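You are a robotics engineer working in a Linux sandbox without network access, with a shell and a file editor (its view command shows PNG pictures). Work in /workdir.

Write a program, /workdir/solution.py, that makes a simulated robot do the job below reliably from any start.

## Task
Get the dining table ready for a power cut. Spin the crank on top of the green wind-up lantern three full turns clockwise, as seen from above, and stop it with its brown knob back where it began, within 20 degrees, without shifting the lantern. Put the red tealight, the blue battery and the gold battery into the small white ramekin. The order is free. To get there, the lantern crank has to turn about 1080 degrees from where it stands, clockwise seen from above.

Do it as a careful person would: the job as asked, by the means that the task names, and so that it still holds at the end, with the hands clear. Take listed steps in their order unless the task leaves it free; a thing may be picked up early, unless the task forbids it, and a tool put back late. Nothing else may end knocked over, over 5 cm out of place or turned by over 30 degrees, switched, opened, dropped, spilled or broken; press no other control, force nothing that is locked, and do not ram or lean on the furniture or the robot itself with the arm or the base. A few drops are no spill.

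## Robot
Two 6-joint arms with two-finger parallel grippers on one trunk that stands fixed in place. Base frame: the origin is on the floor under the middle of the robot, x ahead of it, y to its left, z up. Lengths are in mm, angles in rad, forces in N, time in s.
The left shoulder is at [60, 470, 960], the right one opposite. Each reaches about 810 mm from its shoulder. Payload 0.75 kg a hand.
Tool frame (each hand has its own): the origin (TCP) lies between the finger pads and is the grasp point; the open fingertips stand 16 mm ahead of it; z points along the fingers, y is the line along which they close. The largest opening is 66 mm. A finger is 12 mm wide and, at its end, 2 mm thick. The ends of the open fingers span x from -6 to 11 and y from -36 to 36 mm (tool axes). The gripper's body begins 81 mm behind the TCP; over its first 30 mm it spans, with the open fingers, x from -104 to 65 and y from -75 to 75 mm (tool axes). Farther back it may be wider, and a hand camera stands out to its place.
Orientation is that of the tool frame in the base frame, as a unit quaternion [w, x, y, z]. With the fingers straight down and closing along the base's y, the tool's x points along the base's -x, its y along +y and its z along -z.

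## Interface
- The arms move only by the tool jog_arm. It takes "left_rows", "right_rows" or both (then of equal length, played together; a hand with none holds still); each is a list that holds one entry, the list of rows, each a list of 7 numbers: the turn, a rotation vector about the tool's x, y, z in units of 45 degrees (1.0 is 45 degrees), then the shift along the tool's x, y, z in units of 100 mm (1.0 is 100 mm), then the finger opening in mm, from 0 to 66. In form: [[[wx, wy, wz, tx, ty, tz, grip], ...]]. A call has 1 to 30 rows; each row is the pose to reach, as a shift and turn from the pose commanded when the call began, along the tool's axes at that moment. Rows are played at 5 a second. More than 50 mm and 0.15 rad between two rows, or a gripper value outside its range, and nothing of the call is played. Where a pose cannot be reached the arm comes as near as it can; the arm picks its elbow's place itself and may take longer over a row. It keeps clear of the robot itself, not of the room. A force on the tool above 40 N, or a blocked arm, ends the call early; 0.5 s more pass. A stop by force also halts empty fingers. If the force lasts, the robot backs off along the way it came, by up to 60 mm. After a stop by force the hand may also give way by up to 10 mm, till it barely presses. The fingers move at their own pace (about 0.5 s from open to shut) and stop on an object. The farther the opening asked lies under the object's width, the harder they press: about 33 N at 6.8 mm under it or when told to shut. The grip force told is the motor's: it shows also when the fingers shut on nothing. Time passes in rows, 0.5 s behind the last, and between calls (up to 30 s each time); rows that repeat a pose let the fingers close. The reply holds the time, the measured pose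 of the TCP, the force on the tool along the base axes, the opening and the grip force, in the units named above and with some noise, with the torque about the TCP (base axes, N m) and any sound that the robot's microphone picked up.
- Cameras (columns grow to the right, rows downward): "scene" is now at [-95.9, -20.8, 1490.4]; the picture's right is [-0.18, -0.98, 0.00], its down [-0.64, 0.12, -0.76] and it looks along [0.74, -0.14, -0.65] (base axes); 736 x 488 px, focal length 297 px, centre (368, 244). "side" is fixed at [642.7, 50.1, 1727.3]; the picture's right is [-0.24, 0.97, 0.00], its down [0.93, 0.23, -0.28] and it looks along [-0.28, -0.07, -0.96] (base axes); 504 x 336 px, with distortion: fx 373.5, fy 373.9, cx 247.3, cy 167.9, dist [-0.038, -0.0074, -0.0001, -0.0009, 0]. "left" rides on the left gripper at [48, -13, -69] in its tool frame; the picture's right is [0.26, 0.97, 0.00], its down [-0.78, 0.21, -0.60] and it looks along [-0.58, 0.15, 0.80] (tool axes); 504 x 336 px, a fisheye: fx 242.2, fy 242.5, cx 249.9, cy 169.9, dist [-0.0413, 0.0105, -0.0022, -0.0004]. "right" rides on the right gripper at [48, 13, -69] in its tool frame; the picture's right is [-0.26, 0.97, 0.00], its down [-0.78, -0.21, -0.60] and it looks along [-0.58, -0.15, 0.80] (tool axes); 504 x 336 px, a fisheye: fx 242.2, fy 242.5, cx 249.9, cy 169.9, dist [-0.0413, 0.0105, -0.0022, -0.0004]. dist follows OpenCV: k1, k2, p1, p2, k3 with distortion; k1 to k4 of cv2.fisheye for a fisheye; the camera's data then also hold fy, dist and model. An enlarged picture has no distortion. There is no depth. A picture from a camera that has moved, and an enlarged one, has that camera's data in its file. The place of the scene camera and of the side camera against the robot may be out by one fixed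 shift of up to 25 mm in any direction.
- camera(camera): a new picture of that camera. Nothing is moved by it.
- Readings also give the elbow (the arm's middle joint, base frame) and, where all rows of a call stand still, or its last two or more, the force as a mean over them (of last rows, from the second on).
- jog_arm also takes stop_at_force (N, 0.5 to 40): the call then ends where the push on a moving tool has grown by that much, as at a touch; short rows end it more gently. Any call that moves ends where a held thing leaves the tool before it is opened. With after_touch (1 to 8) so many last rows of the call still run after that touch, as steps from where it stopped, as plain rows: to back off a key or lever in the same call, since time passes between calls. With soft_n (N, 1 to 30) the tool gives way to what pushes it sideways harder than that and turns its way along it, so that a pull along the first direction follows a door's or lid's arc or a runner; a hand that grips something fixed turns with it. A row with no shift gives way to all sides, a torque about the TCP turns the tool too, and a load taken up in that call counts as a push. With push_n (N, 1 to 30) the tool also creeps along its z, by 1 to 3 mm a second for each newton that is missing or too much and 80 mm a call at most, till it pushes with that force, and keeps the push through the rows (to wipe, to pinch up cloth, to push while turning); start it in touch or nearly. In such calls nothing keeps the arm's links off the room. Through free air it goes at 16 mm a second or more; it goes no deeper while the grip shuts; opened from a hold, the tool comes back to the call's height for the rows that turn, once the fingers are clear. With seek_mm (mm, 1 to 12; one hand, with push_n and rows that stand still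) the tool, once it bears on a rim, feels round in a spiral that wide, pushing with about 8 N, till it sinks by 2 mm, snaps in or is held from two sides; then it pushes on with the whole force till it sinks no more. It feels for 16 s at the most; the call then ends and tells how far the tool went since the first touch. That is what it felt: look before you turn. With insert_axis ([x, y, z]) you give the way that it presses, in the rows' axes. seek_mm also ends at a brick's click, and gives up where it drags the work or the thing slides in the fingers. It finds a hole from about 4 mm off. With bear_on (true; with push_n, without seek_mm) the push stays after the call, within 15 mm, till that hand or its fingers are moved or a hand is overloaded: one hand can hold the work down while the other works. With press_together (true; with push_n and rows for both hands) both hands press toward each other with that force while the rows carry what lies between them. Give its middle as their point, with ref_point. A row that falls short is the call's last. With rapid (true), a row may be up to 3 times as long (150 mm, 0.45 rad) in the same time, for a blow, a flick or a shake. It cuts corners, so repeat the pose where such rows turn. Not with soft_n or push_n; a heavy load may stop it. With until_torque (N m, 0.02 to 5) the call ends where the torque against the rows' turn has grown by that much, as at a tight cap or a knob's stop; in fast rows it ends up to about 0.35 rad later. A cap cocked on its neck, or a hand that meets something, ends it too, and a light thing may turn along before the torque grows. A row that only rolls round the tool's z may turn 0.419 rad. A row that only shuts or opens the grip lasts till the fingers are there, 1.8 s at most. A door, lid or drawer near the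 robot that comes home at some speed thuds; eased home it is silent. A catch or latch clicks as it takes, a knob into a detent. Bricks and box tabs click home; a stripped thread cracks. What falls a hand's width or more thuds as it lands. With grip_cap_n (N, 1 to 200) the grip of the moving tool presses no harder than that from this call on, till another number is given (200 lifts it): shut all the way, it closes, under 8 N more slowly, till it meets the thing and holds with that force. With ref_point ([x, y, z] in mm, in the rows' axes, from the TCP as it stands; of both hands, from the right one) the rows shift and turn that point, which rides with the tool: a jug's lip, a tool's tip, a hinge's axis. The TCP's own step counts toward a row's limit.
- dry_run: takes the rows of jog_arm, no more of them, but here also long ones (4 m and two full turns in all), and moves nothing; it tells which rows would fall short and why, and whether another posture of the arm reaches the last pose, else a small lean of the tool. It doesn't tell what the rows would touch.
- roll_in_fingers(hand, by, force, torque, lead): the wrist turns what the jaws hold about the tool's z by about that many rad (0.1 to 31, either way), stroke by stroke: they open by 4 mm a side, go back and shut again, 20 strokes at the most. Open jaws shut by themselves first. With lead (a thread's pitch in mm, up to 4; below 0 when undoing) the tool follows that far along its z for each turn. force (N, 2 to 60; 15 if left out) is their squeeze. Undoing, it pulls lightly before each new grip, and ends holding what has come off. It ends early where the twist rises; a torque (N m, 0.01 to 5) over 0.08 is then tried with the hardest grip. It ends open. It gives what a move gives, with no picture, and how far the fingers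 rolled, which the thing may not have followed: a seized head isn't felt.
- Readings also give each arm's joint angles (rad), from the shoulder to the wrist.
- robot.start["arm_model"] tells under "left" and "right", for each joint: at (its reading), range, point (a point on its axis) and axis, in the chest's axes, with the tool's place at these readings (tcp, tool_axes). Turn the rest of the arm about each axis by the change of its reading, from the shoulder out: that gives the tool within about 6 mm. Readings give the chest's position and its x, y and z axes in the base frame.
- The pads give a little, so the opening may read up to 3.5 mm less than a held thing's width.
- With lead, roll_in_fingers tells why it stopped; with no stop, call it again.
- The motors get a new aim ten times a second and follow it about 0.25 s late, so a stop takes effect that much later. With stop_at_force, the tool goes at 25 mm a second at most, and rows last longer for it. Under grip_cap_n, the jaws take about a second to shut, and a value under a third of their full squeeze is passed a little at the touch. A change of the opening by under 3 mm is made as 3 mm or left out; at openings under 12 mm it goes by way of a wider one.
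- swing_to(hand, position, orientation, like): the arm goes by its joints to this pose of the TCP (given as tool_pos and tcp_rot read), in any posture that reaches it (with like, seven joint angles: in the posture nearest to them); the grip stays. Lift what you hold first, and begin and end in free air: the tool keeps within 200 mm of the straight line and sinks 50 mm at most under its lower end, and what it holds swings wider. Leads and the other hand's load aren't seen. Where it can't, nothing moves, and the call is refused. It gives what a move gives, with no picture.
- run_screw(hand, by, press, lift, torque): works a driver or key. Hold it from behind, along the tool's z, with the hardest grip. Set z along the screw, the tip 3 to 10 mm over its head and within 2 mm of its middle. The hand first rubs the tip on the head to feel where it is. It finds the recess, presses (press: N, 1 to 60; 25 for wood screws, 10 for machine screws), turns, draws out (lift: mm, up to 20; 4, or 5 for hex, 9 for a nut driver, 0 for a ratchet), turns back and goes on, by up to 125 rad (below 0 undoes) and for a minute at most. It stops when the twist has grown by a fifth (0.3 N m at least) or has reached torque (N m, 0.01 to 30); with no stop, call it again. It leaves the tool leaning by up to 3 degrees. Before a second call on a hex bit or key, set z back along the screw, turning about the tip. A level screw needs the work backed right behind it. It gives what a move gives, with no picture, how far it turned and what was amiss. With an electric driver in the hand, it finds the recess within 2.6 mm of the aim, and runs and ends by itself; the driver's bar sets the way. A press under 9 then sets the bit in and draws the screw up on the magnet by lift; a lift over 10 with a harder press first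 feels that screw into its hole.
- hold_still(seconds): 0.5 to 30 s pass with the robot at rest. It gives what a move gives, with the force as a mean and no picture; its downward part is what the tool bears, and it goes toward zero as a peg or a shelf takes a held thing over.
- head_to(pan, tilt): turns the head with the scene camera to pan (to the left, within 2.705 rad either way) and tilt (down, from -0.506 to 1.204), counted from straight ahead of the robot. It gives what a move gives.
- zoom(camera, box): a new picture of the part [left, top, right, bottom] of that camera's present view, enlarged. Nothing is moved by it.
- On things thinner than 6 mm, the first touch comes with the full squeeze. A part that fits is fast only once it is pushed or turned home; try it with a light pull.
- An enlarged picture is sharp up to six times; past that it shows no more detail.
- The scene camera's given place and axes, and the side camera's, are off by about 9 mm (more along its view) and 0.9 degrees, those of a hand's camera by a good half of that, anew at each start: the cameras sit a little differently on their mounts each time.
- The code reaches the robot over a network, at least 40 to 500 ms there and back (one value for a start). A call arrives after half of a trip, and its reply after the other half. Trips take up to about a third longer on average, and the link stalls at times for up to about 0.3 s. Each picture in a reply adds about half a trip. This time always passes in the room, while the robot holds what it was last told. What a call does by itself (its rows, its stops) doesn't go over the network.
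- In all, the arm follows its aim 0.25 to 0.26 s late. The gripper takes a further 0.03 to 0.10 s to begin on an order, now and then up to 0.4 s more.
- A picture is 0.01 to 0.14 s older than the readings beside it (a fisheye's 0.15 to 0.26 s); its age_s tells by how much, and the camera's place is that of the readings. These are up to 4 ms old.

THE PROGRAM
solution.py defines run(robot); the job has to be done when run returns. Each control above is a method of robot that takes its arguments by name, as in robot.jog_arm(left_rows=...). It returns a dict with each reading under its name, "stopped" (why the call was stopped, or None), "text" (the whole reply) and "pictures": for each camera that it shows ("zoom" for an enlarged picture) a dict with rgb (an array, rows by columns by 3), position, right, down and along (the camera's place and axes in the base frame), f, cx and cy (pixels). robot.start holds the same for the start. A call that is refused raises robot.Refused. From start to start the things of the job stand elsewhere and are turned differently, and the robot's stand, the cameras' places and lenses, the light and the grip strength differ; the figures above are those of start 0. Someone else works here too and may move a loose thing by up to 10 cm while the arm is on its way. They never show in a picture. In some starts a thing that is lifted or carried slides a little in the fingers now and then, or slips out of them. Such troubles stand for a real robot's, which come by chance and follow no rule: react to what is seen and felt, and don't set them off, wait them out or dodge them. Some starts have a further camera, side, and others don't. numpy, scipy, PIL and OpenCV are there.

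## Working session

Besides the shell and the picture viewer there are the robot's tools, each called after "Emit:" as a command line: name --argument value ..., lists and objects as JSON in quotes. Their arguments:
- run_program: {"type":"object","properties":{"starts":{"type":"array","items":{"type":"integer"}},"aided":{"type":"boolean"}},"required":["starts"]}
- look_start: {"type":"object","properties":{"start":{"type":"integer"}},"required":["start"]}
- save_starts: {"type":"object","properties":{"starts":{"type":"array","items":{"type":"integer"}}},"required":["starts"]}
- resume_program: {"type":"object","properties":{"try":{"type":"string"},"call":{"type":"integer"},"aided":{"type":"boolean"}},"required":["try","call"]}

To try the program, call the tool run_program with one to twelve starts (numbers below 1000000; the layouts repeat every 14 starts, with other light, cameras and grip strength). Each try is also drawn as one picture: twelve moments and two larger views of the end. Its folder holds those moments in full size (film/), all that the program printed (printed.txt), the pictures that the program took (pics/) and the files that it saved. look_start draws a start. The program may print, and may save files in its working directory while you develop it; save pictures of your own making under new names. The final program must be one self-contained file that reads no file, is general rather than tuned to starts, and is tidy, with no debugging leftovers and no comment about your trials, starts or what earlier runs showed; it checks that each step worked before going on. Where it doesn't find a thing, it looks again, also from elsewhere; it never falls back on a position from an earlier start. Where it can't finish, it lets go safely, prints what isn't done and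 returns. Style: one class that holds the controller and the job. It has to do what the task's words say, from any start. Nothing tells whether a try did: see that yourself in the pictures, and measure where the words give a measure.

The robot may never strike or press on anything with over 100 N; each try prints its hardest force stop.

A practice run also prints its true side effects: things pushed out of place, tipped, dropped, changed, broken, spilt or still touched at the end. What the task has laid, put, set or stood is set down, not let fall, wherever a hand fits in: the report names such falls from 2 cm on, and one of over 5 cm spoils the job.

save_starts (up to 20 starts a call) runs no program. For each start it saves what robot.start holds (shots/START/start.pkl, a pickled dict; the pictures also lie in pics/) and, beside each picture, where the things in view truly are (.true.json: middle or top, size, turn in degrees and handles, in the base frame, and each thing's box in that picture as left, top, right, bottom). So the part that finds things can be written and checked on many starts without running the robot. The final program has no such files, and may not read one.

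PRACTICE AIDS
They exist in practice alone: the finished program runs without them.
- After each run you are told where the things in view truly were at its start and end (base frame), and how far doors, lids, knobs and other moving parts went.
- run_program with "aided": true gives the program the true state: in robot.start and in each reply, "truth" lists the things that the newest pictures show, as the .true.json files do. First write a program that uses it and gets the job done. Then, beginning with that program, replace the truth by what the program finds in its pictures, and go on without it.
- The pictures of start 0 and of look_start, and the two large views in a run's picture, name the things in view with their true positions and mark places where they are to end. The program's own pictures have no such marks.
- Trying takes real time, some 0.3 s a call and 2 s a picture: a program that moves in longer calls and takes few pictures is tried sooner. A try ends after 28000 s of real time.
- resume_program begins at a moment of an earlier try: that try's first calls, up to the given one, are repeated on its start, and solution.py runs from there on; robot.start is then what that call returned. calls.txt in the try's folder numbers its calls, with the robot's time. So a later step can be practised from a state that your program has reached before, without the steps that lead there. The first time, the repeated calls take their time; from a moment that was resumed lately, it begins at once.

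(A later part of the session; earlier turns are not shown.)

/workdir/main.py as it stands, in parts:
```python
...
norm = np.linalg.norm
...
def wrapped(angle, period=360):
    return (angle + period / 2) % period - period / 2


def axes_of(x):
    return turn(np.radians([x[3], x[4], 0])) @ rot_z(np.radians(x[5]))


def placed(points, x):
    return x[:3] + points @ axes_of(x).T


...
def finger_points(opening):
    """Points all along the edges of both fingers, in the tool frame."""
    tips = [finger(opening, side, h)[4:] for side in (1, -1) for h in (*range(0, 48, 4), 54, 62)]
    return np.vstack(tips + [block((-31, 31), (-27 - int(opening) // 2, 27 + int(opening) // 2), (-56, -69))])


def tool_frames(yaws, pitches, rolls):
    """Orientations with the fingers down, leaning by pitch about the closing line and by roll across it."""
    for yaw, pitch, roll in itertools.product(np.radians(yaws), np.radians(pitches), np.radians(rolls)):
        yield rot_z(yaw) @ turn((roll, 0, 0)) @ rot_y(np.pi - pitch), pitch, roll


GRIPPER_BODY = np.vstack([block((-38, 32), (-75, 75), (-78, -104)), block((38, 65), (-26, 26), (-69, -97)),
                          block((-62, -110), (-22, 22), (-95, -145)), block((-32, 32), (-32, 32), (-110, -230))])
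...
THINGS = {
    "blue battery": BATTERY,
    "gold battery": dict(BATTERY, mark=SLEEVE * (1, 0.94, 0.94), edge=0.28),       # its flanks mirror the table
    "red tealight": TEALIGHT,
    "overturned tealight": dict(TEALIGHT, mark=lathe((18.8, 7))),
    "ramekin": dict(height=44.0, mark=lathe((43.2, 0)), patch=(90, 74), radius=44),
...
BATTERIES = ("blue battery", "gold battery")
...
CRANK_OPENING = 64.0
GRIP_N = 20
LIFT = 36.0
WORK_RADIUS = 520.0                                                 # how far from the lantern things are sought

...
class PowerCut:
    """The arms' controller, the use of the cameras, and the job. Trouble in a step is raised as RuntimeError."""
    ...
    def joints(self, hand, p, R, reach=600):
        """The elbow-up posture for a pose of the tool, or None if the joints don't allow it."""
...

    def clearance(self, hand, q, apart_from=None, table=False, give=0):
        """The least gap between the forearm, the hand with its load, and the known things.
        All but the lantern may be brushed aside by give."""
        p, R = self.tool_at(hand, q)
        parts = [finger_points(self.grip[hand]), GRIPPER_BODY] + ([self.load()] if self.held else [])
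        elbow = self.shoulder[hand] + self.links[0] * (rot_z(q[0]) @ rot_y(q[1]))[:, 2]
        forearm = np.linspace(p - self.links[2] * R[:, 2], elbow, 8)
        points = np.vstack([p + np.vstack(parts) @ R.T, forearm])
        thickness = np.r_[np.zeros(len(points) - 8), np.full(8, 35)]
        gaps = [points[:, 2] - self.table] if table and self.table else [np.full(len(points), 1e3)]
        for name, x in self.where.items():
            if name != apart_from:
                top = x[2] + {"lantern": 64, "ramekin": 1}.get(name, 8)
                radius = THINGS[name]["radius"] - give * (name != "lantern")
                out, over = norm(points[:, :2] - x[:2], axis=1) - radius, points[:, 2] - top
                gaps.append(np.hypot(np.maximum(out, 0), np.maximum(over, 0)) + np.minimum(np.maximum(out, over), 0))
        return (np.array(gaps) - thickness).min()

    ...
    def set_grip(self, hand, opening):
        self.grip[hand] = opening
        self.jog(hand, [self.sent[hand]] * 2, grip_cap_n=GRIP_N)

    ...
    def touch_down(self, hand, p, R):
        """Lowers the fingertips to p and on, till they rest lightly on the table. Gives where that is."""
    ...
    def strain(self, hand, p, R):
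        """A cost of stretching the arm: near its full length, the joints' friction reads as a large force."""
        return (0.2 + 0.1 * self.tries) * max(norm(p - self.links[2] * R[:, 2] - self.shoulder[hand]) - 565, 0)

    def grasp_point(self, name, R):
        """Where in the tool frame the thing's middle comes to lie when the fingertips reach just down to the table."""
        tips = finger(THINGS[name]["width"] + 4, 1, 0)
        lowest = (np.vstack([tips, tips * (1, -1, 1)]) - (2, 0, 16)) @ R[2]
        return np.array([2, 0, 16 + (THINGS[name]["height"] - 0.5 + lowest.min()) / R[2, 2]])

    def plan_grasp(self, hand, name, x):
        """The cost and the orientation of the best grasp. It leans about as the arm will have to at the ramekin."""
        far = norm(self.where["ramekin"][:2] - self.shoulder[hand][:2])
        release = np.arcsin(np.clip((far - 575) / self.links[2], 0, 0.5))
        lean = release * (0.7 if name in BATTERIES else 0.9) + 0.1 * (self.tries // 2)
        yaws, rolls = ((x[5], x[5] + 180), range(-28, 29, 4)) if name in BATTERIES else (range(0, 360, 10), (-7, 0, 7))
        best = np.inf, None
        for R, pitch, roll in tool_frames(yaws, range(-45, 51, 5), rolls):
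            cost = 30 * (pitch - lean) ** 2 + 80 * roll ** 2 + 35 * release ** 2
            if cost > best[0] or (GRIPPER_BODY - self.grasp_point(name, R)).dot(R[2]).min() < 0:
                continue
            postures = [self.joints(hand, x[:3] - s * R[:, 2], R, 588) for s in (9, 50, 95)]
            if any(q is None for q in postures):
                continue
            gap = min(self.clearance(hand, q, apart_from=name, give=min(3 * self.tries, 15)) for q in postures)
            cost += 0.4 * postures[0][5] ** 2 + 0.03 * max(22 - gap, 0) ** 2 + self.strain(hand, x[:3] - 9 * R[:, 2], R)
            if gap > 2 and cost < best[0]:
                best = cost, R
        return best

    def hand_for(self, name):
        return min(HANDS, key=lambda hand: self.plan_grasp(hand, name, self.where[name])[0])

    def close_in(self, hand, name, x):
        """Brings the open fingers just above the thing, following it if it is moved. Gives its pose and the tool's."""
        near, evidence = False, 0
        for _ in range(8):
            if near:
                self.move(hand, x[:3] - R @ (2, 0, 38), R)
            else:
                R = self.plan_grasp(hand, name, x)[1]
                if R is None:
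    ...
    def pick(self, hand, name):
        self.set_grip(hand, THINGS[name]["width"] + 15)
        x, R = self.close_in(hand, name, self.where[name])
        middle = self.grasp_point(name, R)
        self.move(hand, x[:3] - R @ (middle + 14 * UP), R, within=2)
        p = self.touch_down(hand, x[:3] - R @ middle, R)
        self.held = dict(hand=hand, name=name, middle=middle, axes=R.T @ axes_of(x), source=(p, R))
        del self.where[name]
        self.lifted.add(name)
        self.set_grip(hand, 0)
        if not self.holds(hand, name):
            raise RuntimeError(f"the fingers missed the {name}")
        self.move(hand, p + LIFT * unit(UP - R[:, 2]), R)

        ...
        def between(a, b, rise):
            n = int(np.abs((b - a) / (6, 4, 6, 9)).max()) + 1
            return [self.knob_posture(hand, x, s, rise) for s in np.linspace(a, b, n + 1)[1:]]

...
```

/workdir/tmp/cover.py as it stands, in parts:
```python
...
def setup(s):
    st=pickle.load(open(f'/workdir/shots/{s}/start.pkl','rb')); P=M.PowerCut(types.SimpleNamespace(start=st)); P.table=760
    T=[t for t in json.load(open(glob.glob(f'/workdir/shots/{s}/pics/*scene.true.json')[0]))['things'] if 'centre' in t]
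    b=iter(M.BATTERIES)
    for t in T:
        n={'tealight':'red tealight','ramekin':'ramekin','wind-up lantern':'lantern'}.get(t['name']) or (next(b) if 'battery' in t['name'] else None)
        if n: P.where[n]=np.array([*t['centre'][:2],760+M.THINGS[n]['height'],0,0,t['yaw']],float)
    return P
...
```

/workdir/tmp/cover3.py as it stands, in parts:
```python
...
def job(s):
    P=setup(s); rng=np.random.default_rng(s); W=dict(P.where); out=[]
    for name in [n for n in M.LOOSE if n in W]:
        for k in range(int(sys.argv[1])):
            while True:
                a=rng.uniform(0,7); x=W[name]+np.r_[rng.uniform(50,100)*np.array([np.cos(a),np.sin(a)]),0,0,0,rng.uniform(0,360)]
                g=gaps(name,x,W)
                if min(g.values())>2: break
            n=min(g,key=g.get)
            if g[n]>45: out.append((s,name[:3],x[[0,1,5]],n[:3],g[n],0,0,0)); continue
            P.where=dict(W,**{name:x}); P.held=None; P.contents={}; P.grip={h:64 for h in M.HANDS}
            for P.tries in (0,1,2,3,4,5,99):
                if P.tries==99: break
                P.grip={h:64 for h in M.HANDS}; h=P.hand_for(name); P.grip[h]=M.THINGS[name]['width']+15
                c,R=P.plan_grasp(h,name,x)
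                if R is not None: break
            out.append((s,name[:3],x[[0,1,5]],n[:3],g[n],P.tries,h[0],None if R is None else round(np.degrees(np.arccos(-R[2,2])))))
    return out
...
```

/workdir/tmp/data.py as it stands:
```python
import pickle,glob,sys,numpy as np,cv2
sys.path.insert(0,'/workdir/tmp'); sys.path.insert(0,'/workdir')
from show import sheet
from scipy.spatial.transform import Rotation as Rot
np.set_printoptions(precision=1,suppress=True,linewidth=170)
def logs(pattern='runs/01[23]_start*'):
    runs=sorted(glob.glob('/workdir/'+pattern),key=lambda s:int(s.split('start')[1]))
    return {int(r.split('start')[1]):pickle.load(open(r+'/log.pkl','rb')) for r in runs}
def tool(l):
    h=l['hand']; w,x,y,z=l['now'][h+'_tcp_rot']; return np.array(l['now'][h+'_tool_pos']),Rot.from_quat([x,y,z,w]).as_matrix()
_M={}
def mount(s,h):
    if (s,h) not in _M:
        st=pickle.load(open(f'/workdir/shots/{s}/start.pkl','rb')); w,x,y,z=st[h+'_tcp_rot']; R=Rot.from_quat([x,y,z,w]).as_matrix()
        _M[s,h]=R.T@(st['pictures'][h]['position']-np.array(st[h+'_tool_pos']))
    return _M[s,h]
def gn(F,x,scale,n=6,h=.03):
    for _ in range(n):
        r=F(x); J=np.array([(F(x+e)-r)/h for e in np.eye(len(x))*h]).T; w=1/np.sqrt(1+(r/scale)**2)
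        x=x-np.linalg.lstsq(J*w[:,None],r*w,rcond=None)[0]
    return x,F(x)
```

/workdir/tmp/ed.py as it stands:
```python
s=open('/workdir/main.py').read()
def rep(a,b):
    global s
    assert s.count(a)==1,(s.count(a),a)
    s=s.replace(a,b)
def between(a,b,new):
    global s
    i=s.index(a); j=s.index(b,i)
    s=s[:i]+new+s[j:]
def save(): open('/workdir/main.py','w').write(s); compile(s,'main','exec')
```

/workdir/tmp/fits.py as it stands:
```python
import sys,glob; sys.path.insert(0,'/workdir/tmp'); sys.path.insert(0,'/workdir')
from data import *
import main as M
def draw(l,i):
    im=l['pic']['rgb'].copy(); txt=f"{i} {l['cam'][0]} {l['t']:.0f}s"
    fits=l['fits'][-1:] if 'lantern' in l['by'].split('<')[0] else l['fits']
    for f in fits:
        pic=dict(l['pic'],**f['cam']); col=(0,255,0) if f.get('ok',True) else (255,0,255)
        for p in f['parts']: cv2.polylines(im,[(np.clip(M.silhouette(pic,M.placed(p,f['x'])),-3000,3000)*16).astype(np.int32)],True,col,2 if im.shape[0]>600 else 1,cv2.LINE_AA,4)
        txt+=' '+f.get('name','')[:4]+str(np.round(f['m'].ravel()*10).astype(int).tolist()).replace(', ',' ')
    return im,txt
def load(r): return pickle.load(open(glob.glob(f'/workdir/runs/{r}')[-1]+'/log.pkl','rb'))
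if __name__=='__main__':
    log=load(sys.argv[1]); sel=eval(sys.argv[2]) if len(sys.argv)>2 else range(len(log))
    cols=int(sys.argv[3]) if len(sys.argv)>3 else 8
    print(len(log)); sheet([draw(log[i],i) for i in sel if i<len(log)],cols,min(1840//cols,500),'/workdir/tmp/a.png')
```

```bash
cd /workdir/tmp; cat > t40.py <<'E'
from fits import *
import os
from multiprocessing import Pool
def job(d):
    if not os.path.exists(d+'/log.pkl'): return []
    if "isn't where" not in open(d+'/printed.txt').read(): return []
    log=pickle.load(open(d+'/log.pkl','rb')); pos={}; out=[]; lan=ram=None; slip='left the tool' in open(d+'/printed.txt').read()
    for i,l in enumerate(log):
        if not l['fits']: continue
        f=l['fits'][-1]; b=l['by']
        if l['cam']=='scene' and b.startswith('see_lantern') and lan is None: lan=f['x']
        if l['cam']=='scene' and 'name' not in f and b.startswith('see<') and f.get('ok',True): ram=f['x']
        if f.get('ok') and 'name' in f and 'find_in' in b and ram is not None:
            n=f['name']; x=f['x']
            if np.linalg.norm(x[:2]-ram[:2])<40: continue
            if n in pos and np.linalg.norm(pos[n][:2]-x[:2])>25:
                pts=M.placed(M.THINGS[n]['body'],x)[:,:2]
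                out.append((d.split('/')[-1],n[:3],'slip' if slip else '',np.round(pos[n][:2]-lan[:2]),np.round(x[:2]-lan[:2]),round(np.linalg.norm(pos[n][:2]-x[:2])),round(M.wrapped(x[5]-pos[n][5],180)),'ram',round(np.linalg.norm(pts-ram[:2],axis=1).min()-41),'lan',round(np.linalg.norm(pts-lan[:2],axis=1).min()-62)))
            pos[n]=x
    return out
if __name__=='__main__':
    for o in sum(Pool(2).map(job,sorted(glob.glob('/workdir/runs/0[2-4]*_start*'))),[]): print(*o)
E
python t40.py
```

```text
030_start3 gol slip [-134.  122.] [-37. 105.] 98 -6 ram 107 lan 24
030_start4 red  [-106.  103.] [-112.  176.] 73 3 ram 141 lan 128
030_start6 red  [  0. 155.] [-29.  90.] 72 -20 ram 133 lan 13
030_start8 blu  [  37. -189.] [   1. -125.] 74 17 ram 178 lan 40
031_start100 red slip [ 28. 305.] [ 30. 223.] 82 -22 ram 238 lan 144
031_start104 blu  [ -28. -110.] [ -56. -109.] 29 0 ram 120 lan 54
031_start104 gol  [-40. 240.] [-69. 241.] 29 0 ram 207 lan 170
031_start104 red  [ 23. 158.] [ -6. 159.] 29 16 ram 193 lan 79
031_start104 gol  [-69. 241.] [-17. 236.] 51 -1 ram 232 lan 153
031_start3 red  [-34. 249.] [-41. 197.] 52 35 ram 163 lan 121
032_start111 blu  [ -40. -206.] [ -58. -225.] 26 0 ram 181 lan 145
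032_start111 gol  [-162.  109.] [-180.   90.] 26 0 ram 44 lan 116
032_start111 red  [ 68. 221.] [ 50. 202.] 26 -12 ram 270 lan 127
032_start111 blu  [ -58. -225.] [-126. -175.] 84 1 ram 104 lan 132
032_start114 red  [ 31. 288.] [ 56. 335.] 53 10 ram 349 lan 259
033_start119 gol  [-149.   57.] [-142.  107.] 50 0 ram 74 lan 90
033_start121 red  [-10. 188.] [ 48. 141.] 76 -31 ram 196 lan 68
033_start122 red  [-13. 224.] [  6. 174.] 52 47 ram 195 lan 94
033_start124 gol  [-105.   68.] [-37. 128.] 91 2 ram 148 lan 46
033_start128 gol  [-67.  93.] [-128.   61.] 69 3 ram 11 lan 58
034_start130 blu  [-128. -126.] [ -88. -176.] 65 1 ram 138 lan 109
034_start130 gol  [-72. 242.] [-180.   60.] 211 15 ram -1 lan 114
034_start130 gol  [-180.   60.] [ 50. 494.] 491 -55 ram 489 lan 413
034_start133 red  [  5. 143.] [102. 132.] 98 -61 ram 244 lan 86
034_start134 blu  [  54. -206.] [-123.  -44.] 240 -19 ram -3 lan 43
035_start141 gol  [-193.   80.] [-104.   90.] 89 -1 ram 55 lan 69
035_start145 blu  [ -45. -234.] [ -24. -166.] 72 15 ram 155 lan 80
035_start146 gol  [-55. 238.] [-97. 165.] 84 -2 ram 121 lan 117
036_start131 blu  [ -35. -218.] [  47. -244.] 87 5 ram 262 lan 162
036_start136 gol  [-167.  103.] [-118.   40.] 80 0 ram 33 lan 41
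036_start136 red  [-14. 208.] [-143.   41.] 211 77 ram 5 lan 68
036_start137 blu  [ -89. -149.] [-99. -80.] 70 8 ram 63 lan 55
037_start139 gol slip [-165.  113.] [-116.   80.] 59 1 ram 44 lan 55
038_start152 blu  [  1. -99.] [ -76. -161.] 99 3 ram 151 lan 90
038_start154 blu  [ -85. -148.] [-83. -77.] 72 0 ram 53 lan 44
038_start157 red  [-39. 221.] [-84. 129.] 102 11 ram 114 lan 73
038_start158 blu  [-114. -120.] [-120.  -94.] 27 0 ram 72 lan 68
038_start158 gol  [-52. 245.] [-57. 271.] 27 0 ram 206 lan 189
038_start158 red  [-97. 114.] [-102.  140.] 27 14 ram 77 lan 92
038_start158 gol  [-57. 271.] [-57. 210.] 61 0 ram 154 lan 130
039_start10046 red  [-65. 144.] [-52. 198.] 55 19 ram 182 lan 124
039_start3004 gol  [-120.  144.] [-177.   75.] 90 1 ram 30 lan 110
039_start6016 blu  [ -61. -131.] [-106. -106.] 52 -1 ram 67 lan 62
039_start7022 gol  [-128.  164.] [139. 574.] 489 12 ram 583 lan 504
039_start9037 blu  [-101. -133.] [-107.  -36.] 97 1 ram 14 lan 44
040_start130 blu  [-128. -126.] [ -52. -180.] 94 13 ram 161 lan 100
040_start17141 red  [-87.  92.] [-27. 136.] 75 52 ram 141 lan 57
041_start23264 blu slip [ -76. -131.] [-153.  -79.] 93 0 ram 27 lan 84
041_start28394 red  [ 38. 295.] [ 25. 201.] 95 -19 ram 217 lan 122
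041_start29423 blu  [-113. -129.] [ -34. -186.] 97 -4 ram 172 lan 120
041_start32484 gol  [-44. 254.] [-71. 191.] 69 -1 ram 139 lan 117
042_start44036 gol  [-65. 243.] [-79. 147.] 97 1 ram 121 lan 91
042_start46054 blu  [  42. -204.] [  14. -193.] 30 0 ram 246 lan 115
042_start46054 gol  [-121.  154.] [-149.  165.] 30 0 ram 99 lan 148
042_start46054 red  [-54. 144.] [-82. 155.] 30 -29 ram 128 lan 94
042_start46054 gol  [-149.  165.] [-101.  204.] 62 1 ram 153 lan 158
042_start48072 gol slip [-180.  103.] [-166.   37.] 67 1 ram -1 lan 88
042_start50090 gol  [-99.  86.] [-153.  126.] 68 -2 ram 58 lan 111
```

```bash
cd /workdir/tmp; cat > cover4.py <<'E'
from cover import *
norm=np.linalg.norm
def plan(self,hand,name,x,rollsb,rollst,pit,reach,twists,ss):
    yaws,rolls=([x[5]+a+t for a in (0,180) for t in twists],rollsb) if name in M.BATTERIES else (range(0,360,10),rollst)
    best=-99,None
    for R,pitch,roll in M.tool_frames(yaws,pit,rolls):
        if (M.GRIPPER_BODY-self.grasp_point(name,R)).dot(R[2]).min()<0: continue
        ps=[self.joints(hand,x[:3]-s*R[:,2],R,reach) for s in ss]
        if any(q is None for q in ps): continue
        gap=min(self.clearance(hand,q,apart_from=name,give=15) for q in ps)
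        if gap>best[0]: best=gap,(round(np.degrees(pitch)),round(np.degrees(roll)))
    return best
V=dict(base={},roll=dict(rollst=range(-21,22,7)),reach=dict(reach=598),pit=dict(pit=range(-65,66,5)),tw=dict(twists=(-20,0,20)),all=dict(rollst=range(-21,22,7),reach=598,pit=range(-65,66,5),twists=(-20,0,20)))
def job(o):
    P=setup(o[0]); name=[n for n in M.LOOSE if n[:3]==o[1]][0]; x=np.array([*o[2][:2],767.2,0,0,o[2][2]]); P.where[name]=x; P.grip={h:M.THINGS[name]['width']+15 for h in M.HANDS}
    t=f'{o[0]} {o[1]} {np.round(x[:2]-P.where["lantern"][:2])} {o[3]} {o[4]:.0f}: '
    for k,v in V.items():
        a=dict(dict(rollsb=range(-28,29,4),rollst=(-7,0,7),pit=range(-45,51,5),reach=588,twists=(0,),ss=(9,50,95)),**v)
        g,pr=max((plan(P,h,name,x,**a) for h in M.HANDS),key=lambda b:b[0]); t+=f'{k} {g:.0f} {pr} | '
    return t
if __name__=='__main__':
    O=[o for o in pickle.load(open('cover3.pkl','rb')) if o[5]==99]
    with Pool(2) as p: print(*p.map(job,O),sep='\n')
E
time timeout 570 python cover4.py
```

```text
0 blu [-46. -57.] lan 3: base -7 (35, 28) | roll -7 (35, 28) | reach -7 (35, 28) | pit -7 (35, 28) | tw -6 (40, 28) | all -6 (40, 28) | 
0 blu [-23. -81.] lan 9: base 5 (35, 28) | roll 5 (35, 28) | reach 5 (35, 28) | pit 5 (35, 28) | tw 7 (25, 28) | all 7 (25, 28) | 
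1 blu [-134.  -38.] ram 3: base 5 (-5, -28) | roll 5 (-5, -28) | reach 5 (-5, -28) | pit 5 (-5, -28) | tw 6 (-20, -28) | all 6 (-20, -28) | 
1 red [85. 65.] lan 27: base -99 None | roll -99 None | reach -99 None | pit -99 None | tw -99 None | all -99 None | 
1 red [87. 71.] lan 32: base -99 None | roll -99 None | reach -99 None | pit -99 None | tw -99 None | all -17 (50, 21) | 
1 red [76. 69.] lan 22: base -99 None | roll -99 None | reach -13 (50, 7) | pit -99 None | tw -99 None | all -5 (50, -21) | 
4 blu [-26. -93.] lan 17: base -2 (0, 28) | roll -2 (0, 28) | reach 6 (-10, 28) | pit -2 (0, 28) | tw 21 (25, -28) | all 21 (25, -28) | 
10 blu [ 28. -82.] lan 4: base -15 (0, 28) | roll -15 (0, 28) | reach -10 (-5, 28) | pit -15 (0, 28) | tw 8 (-15, 28) | all 11 (20, -28) | 
11 gol [-71.  37.] lan 10: base -0 (-30, -28) | roll -0 (-30, -28) | reach -0 (-30, -28) | pit -0 (-30, -28) | tw 0 (45, 28) | all 0 (45, 28) | 
12 blu [ 57. -67.] lan 11: base -14 (25, 28) | roll -14 (25, 28) | reach -13 (20, 28) | pit -14 (25, 28) | tw 5 (45, 28) | all 5 (45, 28) | 
12 blu [102. -78.] lan 42: base -17 (35, 28) | roll -17 (35, 28) | reach -12 (30, 28) | pit -17 (35, 28) | tw 4 (40, 28) | all 4 (40, 28) | 
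12 blu [ 98. -68.] lan 36: base -99 None | roll -99 None | reach -99 None | pit -99 None | tw -1 (-40, 28) | all 2 (-40, 24) | 
12 blu [ 81. -87.] lan 31: base -17 (20, 28) | roll -17 (20, 28) | reach -3 (-10, -28) | pit -17 (20, 28) | tw -9 (20, 28) | all -3 (-10, -28) | 
12 gol [-77. -19.] lan 7: base -6 (50, 0) | roll -6 (50, 0) | reach -4 (45, 4) | pit -6 (50, 0) | tw -0 (-40, 28) | all -0 (-40, 28) | 
real	0m24.381s
user	0m44.227s
sys	0m0.131s
```

```bash
cd /workdir/tmp; cp ../main.py main_v6.py; python - <<'E'
from ed import *
rep('''    def clearance(self, hand, q, apart_from=None, table=False, give=0):''','''    def clearance(self, hand, q, apart_from=None, table=False, give=0, opening=None):''')
rep('''        parts = [finger_points(self.grip[hand]), GRIPPER_BODY] + ([self.load()] if self.held else [])''',
'''        parts = [finger_points(opening or self.grip[hand]), GRIPPER_BODY] + ([self.load()] if self.held else [])''')
rep('''GRIP_N = 20
''','''GRIP_N = 20
GRASP_PLAY = 15.0                                                   # how much wider than a thing the fingers open
''')
rep('''self.set_grip(hand, THINGS[name]["width"] + 15)''','''self.set_grip(hand, THINGS[name]["width"] + GRASP_PLAY)''')
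between('''    def plan_grasp(self''','''    def hand_for(''','''    def plan_grasp(self, hand, name, x):
        """The cost and the orientation of the best grasp. It leans about as the arm will have to at the ramekin.
        In a tight place it may meet a battery askew, or at worst brush a light thing aside."""
        def gap_with(give):
            opening = THINGS[name]["width"] + GRASP_PLAY
            return min(self.clearance(hand, q, apart_from=name, give=give, opening=opening) for q in postures)

        far = norm(self.where["ramekin"][:2] - self.shoulder[hand][:2])
        release = np.arcsin(np.clip((far - 575) / self.links[2], 0, 0.5))
        lean = release * (0.7 if name in BATTERIES else 0.9) + 0.1 * (self.tries // 2)
        if name in BATTERIES:
            yaws, rolls = x[5] + np.array([0, 180, -20, 20, 160, 200]), range(-28, 29, 4)
        else:
            yaws, rolls = range(0, 360, 10), (-7, 0, 7)
        best = np.inf, None
        for R, pitch, roll in tool_frames(yaws, range(-45, 51, 5), rolls):
            askew = name in BATTERIES and abs(R[:, 1] @ axes_of(x)[:, 0]) > 0.1
            cost = 30 * (pitch - lean) ** 2 + 80 * roll ** 2 + 35 * release ** 2 + 25 * askew
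            if cost > best[0] or (GRIPPER_BODY - self.grasp_point(name, R)).dot(R[2]).min() < 0:
                continue
            postures = [self.joints(hand, x[:3] - s * R[:, 2], R, 588) for s in (9, 50, 95)]
            if any(q is None for q in postures):
                continue
            gap = gap_with(0)
            cost += 0.4 * postures[0][5] ** 2 + 0.03 * max(22 - gap, 0) ** 2 + self.strain(hand, x[:3] - 9 * R[:, 2], R)
            cost += 50 * (gap <= 2)
            if cost < best[0] and gap_with(15) > 2:
                best = cost, R
        return best

''')
rep('''        p = self.touch_down(hand, x[:3] - R @ middle, R)
''','''        p = self.touch_down(hand, x[:3] - R @ middle, R)
        if name in BATTERIES:                                       # the fingers turn it square to their closing line
            x = np.r_[x[:5], x[5] + wrapped(np.degrees(np.arctan2(R[1, 1], R[0, 1])) + 90 - x[5], 180)]
''')
save()
E
cat > cover5.py <<'E'
from cover import *
import main_v6 as O
def job(s):
    P=setup(s); st=P.robot.start; Q=O.PowerCut(types.SimpleNamespace(start=st)); Q.table=760; Q.where=dict(P.where); t='%2d '%s
    for name in [n for n in M.LOOSE if n in P.where]:
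        t0=time.time(); h=P.hand_for(name); c,R=P.plan_grasp(h,name,P.where[name]); dt=time.time()-t0
        Q.grip={k:64 for k in M.HANDS}; g=Q.hand_for(name); Q.grip[g]=M.THINGS[name]['width']+15; d,S=Q.plan_grasp(g,name,Q.where[name])
        t+=f'{name[:3]} {g[0]}>{h[0]} {d:.0f}>{c:.0f} {"same" if np.allclose(R,S) else "DIFF"} {dt:.1f}s | '
    return t
if __name__=='__main__':
    with Pool(2) as p: print(*p.map(job,range(14)),sep='\n')
E
python cover5.py; sed -i 's/for P.tries in (0,1,2,3,4,5,99)/for P.tries in (0,99)/; s/out.append((s,name\[:3\],x\[\[0,1,5\]\],n\[:3\],g\[n\],P.tries,h\[0\],/out.append((s,name[:3],x[[0,1,5]],n[:3],g[n],P.tries or (c>35)*4,h[0]+"%.0f"%c,/' cover3.py; timeout 500 python cover3.py 16
```

```text
 0 blu r>r 1>1 same 1.3s | gol l>l 9>9 same 1.1s | red l>l 9>9 same 0.7s | 
 1 blu r>r 5>5 same 1.0s | gol l>l 5>5 same 1.8s | red l>l 8>8 same 1.1s | 
 2 blu r>r 2>2 same 1.0s | gol l>l 15>15 same 1.5s | red l>l 2>2 same 0.7s | 
 3 blu r>r 0>0 same 0.7s | gol l>l 2>2 same 1.1s | red l>l 2>2 same 0.7s | 
 4 blu r>r 5>5 same 1.1s | gol l>l 2>2 same 0.8s | red l>l 2>2 same 0.5s | 
 5 blu r>r 1>1 same 0.9s | gol l>l 0>0 same 0.7s | red l>l 4>4 same 3.6s | 
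 6 blu r>r 15>15 same 1.6s | gol l>l 3>3 same 0.9s | red l>l 3>3 same 0.7s | 
 7 blu r>r 1>1 same 1.0s | gol l>l 14>14 same 2.2s | red l>l 4>4 same 1.5s | 
 8 blu r>r 1>1 same 1.1s | gol l>l 3>3 same 1.2s | red l>l 2>2 same 1.2s | 
 9 blu r>r 6>6 same 1.3s | gol l>l 1>1 same 0.9s | red l>l 1>1 same 0.7s | 
10 blu r>r 6>6 same 0.9s | gol l>l 9>9 same 0.9s | red l>l 9>9 same 0.6s | 
11 blu r>r 1>1 same 0.9s | gol l>l 15>15 same 1.2s | red l>l 1>1 same 1.8s | 
12 blu r>r 10>10 same 1.2s | gol l>l 11>11 same 1.0s | red l>l 9>9 same 0.8s | 
13 blu r>r 1>1 same 0.9s | gol l>l 2>2 same 0.8s | red l>l 6>6 same 0.8s | 
672 188.14430212974548
Counter({0: 651, np.int64(4): 13, 99: 8})
0 blu [ 562. -142.  329.] lan 3 99 linf None
0 gol [615. 208. 449.] red 5 4 l84 21
1 blu [474. -52.  35.] ram 3 4 r97 28
1 red [693.  51. 486.] lan 27 99 linf None
1 red [695.  57. 210.] lan 32 99 linf None
1 red [684.  55. 231.] lan 22 99 linf None
2 gol [ 610.   87. -154.] lan 23 4 l35 28
3 gol [368. -10. 216.] ram 4 4 r92 21
4 blu [617. -72. -48.] lan 17 4 r54 34
9 gol [477.  94. 113.] ram 3 4 l92 32
10 blu [ 636. -167.  157.] lan 4 4 r56 31
10 gol [440. -35. 182.] ram 2 4 r104 32
11 gol [537.  23.  71.] lan 10 99 linf None
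12 blu [ 665. -152.  194.] lan 11 4 r69 47
12 blu [ 710. -163.  361.] lan 42 4 r73 47
12 blu [ 706. -153.  278.] lan 36 99 linf None
12 blu [ 689. -172.  332.] lan 31 99 linf None
12 gol [536.  84.   8.] red 7 4 l45 26
12 gol [ 531. -104.  122.] lan 7 99 linf None
13 gol [424.  43. 216.] ram 7 4 l83 32
13 gol [486.  15.  95.] ram 3 4 l85 36
```

```bash
cd /workdir; sed 's/80 \* roll \*\* 2 + 35 \* release \*\* 2 + 25 \* askew/80 * (abs(roll) - 0.49 * (name == "blue battery")) ** 2 + 35 * release ** 2 - 25 * askew/' main.py > tmp/forced.py; diff main.py tmp/forced.py; cat tmp/forced.py quiet.py > solution.py
```

```text
912c912
<             cost = 30 * (pitch - lean) ** 2 + 80 * roll ** 2 + 35 * release ** 2 + 25 * askew
---
>             cost = 30 * (pitch - lean) ** 2 + 80 * (abs(roll) - 0.49 * (name == "blue battery")) ** 2 + 35 * release ** 2 - 25 * askew
```

Emit:
run_program --starts '[0,3,6,12]' --aided true

```text
start 0: the program ran to its end; ended at 328 s after 201 calls; force stops 0; side effects: none; picture: runs/043_start0/film.png
truly, at the start (base frame, mm): lantern crank middle [586.0, -107.0, 944.0], turned to 0.0 degrees (shut 0.0, open 360.0); tealight middle [647.0, 199.0, 767.0], turned 102.0 degrees; ramekin top [438.0, -85.0, 764.0], turned -135.0 degrees; rechargeable battery middle [531.0, -230.0, 767.0], turned 134.0 degrees; rechargeable battery middle [555.0, 153.0, 767.0], turned 115.0 degrees; ramekin middle [438.0, -85.0, 783.0], turned -135.0 degrees; wind-up lantern middle [608.0, -85.0, 835.0], turned -135.0 degrees
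truly, at the end (base frame, mm): lantern crank middle [587.0, -109.0, 944.0], turned to 1076.0 degrees (shut 0.0, open 360.0); tealight middle [442.0, -91.0, 785.0], turned 74.0 degrees; ramekin top [438.0, -85.0, 764.0], turned -135.0 degrees; rechargeable battery middle [429.0, -85.0, 771.0], turned -91.0 degrees; rechargeable battery middle [453.0, -87.0, 771.0], turned 87.0 degrees
truly, parts that move: lantern crank turns from 0 (shut) to 360 (open) degrees: 0 at the start, 0 to 1076 on the way, 1076 at the end; salt mill top turns from 0 (shut) to 360 (open) degrees: 0 at the start, 0 to 0 on the way, 0 at the end; wallet flap turns from 0 (shut) to 175 (open) degrees: -0 at the start, -0 to -0 on the way, -0 at the end
Done.

start 3: the program ran to its end; ended at 419 s after 219 calls; force stops 0; side effects: none; picture: runs/043_start3/film.png
truly, at the start (base frame, mm): lantern crank middle [551.0, -71.0, 944.0], turned to 0.0 degrees (shut 0.0, open 360.0); tealight middle [533.0, 188.0, 767.0], turned -39.0 degrees; ramekin top [403.0, -49.0, 764.0], turned -135.0 degrees; rechargeable battery middle [482.0, -207.0, 767.0], turned 14.0 degrees; rechargeable battery middle [433.0, 61.0, 767.0], turned 142.0 degrees; ramekin middle [403.0, -49.0, 783.0], turned -135.0 degrees; wind-up lantern middle [573.0, -49.0, 835.0], turned -135.0 degrees
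truly, at the end (base frame, mm): lantern crank middle [553.0, -74.0, 944.0], turned to 1073.7 degrees (shut 0.0, open 360.0); tealight middle [404.0, -49.0, 785.0], turned -67.0 degrees; ramekin top [403.0, -49.0, 764.0], turned -135.0 degrees; rechargeable battery middle [390.0, -45.0, 771.0], turned 66.0 degrees; rechargeable battery middle [416.0, -55.0, 771.0], turned 72.0 degrees
truly, parts that move: lantern crank turns from 0 (shut) to 360 (open) degrees: 0 at the start, 0 to 1073.7 on the way, 1073.7 at the end; lunch bag flap turns from 0 (shut) to 140 (open) degrees: -0 at the start, -0 to -0 on the way, -0 at the end; wallet flap turns from 0 (shut) to 175 (open) degrees: -0 at the start, -0 to -0 on the way, -0 at the end; salt mill top turns from 0 (shut) to 360 (open) degrees: 0 at the start, 0 to 0 on the way, 0 at the end
Trouble: the blue battery isn't where it was
Done.

start 6: the program ran to its end; ended at 392 s after 204 calls; force stops 0; side effects: none; picture: runs/043_start6/film.png
truly, at the start (base frame, mm): lantern crank middle [551.0, -71.0, 944.0], turned to 0.0 degrees (shut 0.0, open 360.0); tealight middle [597.0, 109.0, 767.0], turned 118.0 degrees; ramekin top [403.0, -49.0, 764.0], turned -135.0 degrees; rechargeable battery middle [552.0, -160.0, 767.0], turned 153.0 degrees; rechargeable battery middle [535.0, 190.0, 767.0], turned -132.0 degrees; ramekin middle [403.0, -49.0, 783.0], turned -135.0 degrees; wind-up lantern middle [573.0, -49.0, 835.0], turned -135.0 degrees
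truly, at the end (base frame, mm): lantern crank middle [552.0, -74.0, 944.0], turned to 1075.5 degrees (shut 0.0, open 360.0); tealight middle [404.0, -53.0, 785.0], turned 93.0 degrees; ramekin top [403.0, -49.0, 764.0], turned -135.0 degrees; rechargeable battery middle [398.0, -38.0, 771.0], turned 21.0 degrees; rechargeable battery middle [408.0, -60.0, 771.0], turned -160.0 degrees
truly, parts that move: lantern crank turns from 0 (shut) to 360 (open) degrees: 0 at the start, 0 to 1075.5 on the way, 1075.5 at the end; lunch bag flap turns from 0 (shut) to 140 (open) degrees: -0 at the start, -0 to -0 on the way, -0 at the end; wallet flap turns from 0 (shut) to 175 (open) degrees: -0 at the start, -0 to -0 on the way, -0 at the end; salt mill top turns from 0 (shut) to 360 (open) degrees: 0 at the start, 0 to 0 on the way, 0 at the end
Done.

start 12: the program ran to its end; ended at 381 s after 238 calls; force stops 0; side effects: none; picture: runs/043_start12/film.png
truly, at the start (base frame, mm): lantern crank middle [586.0, -107.0, 944.0], turned to 0.0 degrees (shut 0.0, open 360.0); tealight middle [549.0, 120.0, 767.0], turned 123.0 degrees; ramekin top [438.0, -85.0, 764.0], turned -135.0 degrees; rechargeable battery middle [619.0, -195.0, 767.0], turned 44.0 degrees; rechargeable battery middle [515.0, -11.0, 767.0], turned -44.0 degrees; ramekin middle [438.0, -85.0, 783.0], turned -135.0 degrees; wind-up lantern middle [608.0, -85.0, 835.0], turned -135.0 degrees
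truly, at the end (base frame, mm): lantern crank middle [587.0, -109.0, 944.0], turned to 1075.6 degrees (shut 0.0, open 360.0); tealight middle [443.0, -90.0, 785.0], turned 111.0 degrees; ramekin top [438.0, -85.0, 764.0], turned -135.0 degrees; rechargeable battery middle [428.0, -89.0, 771.0], turned 110.0 degrees; rechargeable battery middle [454.0, -80.0, 771.0], turned -73.0 degrees
truly, parts that move: lantern crank turns from 0 (shut) to 360 (open) degrees: 0 at the start, 0 to 1075.6 on the way, 1075.6 at the end; wallet flap turns from 0 (shut) to 175 (open) degrees: -0 at the start, -0 to -0 on the way, -0 at the end; salt mill top turns from 0 (shut) to 360 (open) degrees: 0 at the start, 0 to 0 on the way, 0 at the end
Trouble: the right arm stopped: stopped in row 3 (right hand): the held thing left the tool; the commanded pose is now the measured one
Done.
```

```bash
cd /workdir; for s in 0 3 6 12; do echo == $s; cat runs/043_start$s/notes.txt | cut -c1-130; done; cat main.py quiet.py > solution.py; awk 'length>120' main.py
```

```text
== 0
table [758,761,755] [-2,0] [-4,2] [-2,0]
gold l n2 [-20,0] td-0 F[-14,8,6] w13 rel [11,0,14] [-24,14] in [13,1,0,89]
blue r n2 [0,28] td3 F[0,1,4] w13 rel [-9,-1,1] [0,7] in [14,-2,0,449] [-9,-1,0,271]
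red  l n2 [-25,0] td-0 F[25,-12,-9] w36 rel [3,-5,26] [-30,0] in [14,-2,0,449] [-10,-1,0,270] [-2,1,26,46]
0 109 286 470 644 829 1006 (1078)
== 3
table [762,764,760] [-2,1] [0,-1] [-1,-1]
gold l n2 [-10,0] td-3 F[6,-6,14] w12 rel [10,-4,6] [0,14] in [13,-7,0,430]
blue r n2 [0,28] td3 F[3,0,9] w12 rel [-11,4,2] [0,14] in [13,-5,0,795] [-14,4,0,429]
red  l n2 [-10,0] td-2 F[-12,8,6] w36 rel [1,-1,25] [-15,0] in [13,-5,0,795] [-12,5,0,785] [-4,4,25,37]
-0 103 281 464 641 822 1002 (1076)
== 6
table [759,761,757] [-3,-2] [-2,0] [-3,2]
gold l n2 [-10,0] td0 F[-7,6,6] w13 rel [4,-8,2] [-5,-14] in [4,-10,0,201]
blue r n2 [0,28] td1 F[13,4,7] w13 rel [-3,10,6] [5,-7] in [5,-12,0,561] [-4,9,0,382]
red  l n2 [-25,0] td1 F[6,-5,-6] w37 rel [4,-3,20] [-20,0] in [5,-12,0,561] [-5,13,0,741] [-1,-1,20,37]
-0 105 282 463 645 824 1006 (1078)
== 12
table [759,761,757] [-5,3] [-5,2] [0,2]
gold l n2 [-30,4] td-1 F[4,-3,9] w13 rel [12,4,20] [-29,14] in [13,6,0,286]
blue r n2 [-13,28] td1 F[3,2,5] w0 rel [174,-117,15] [-13,27] in [15,2,0,288]
blue r n2 [-9,28] td1 F[18,4,7] w13 rel [-8,-4,3] [-10,7] in [14,2,0,291] [-11,-5,0,472]
red  l n2 [-25,0] td-2 F[-17,12,8] w36 rel [2,-1,25] [-30,0] in [14,4,0,647] [-11,-5,0,472] [-2,2,26,56]
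0 112 287 474 646 833 1004 (1077)
```

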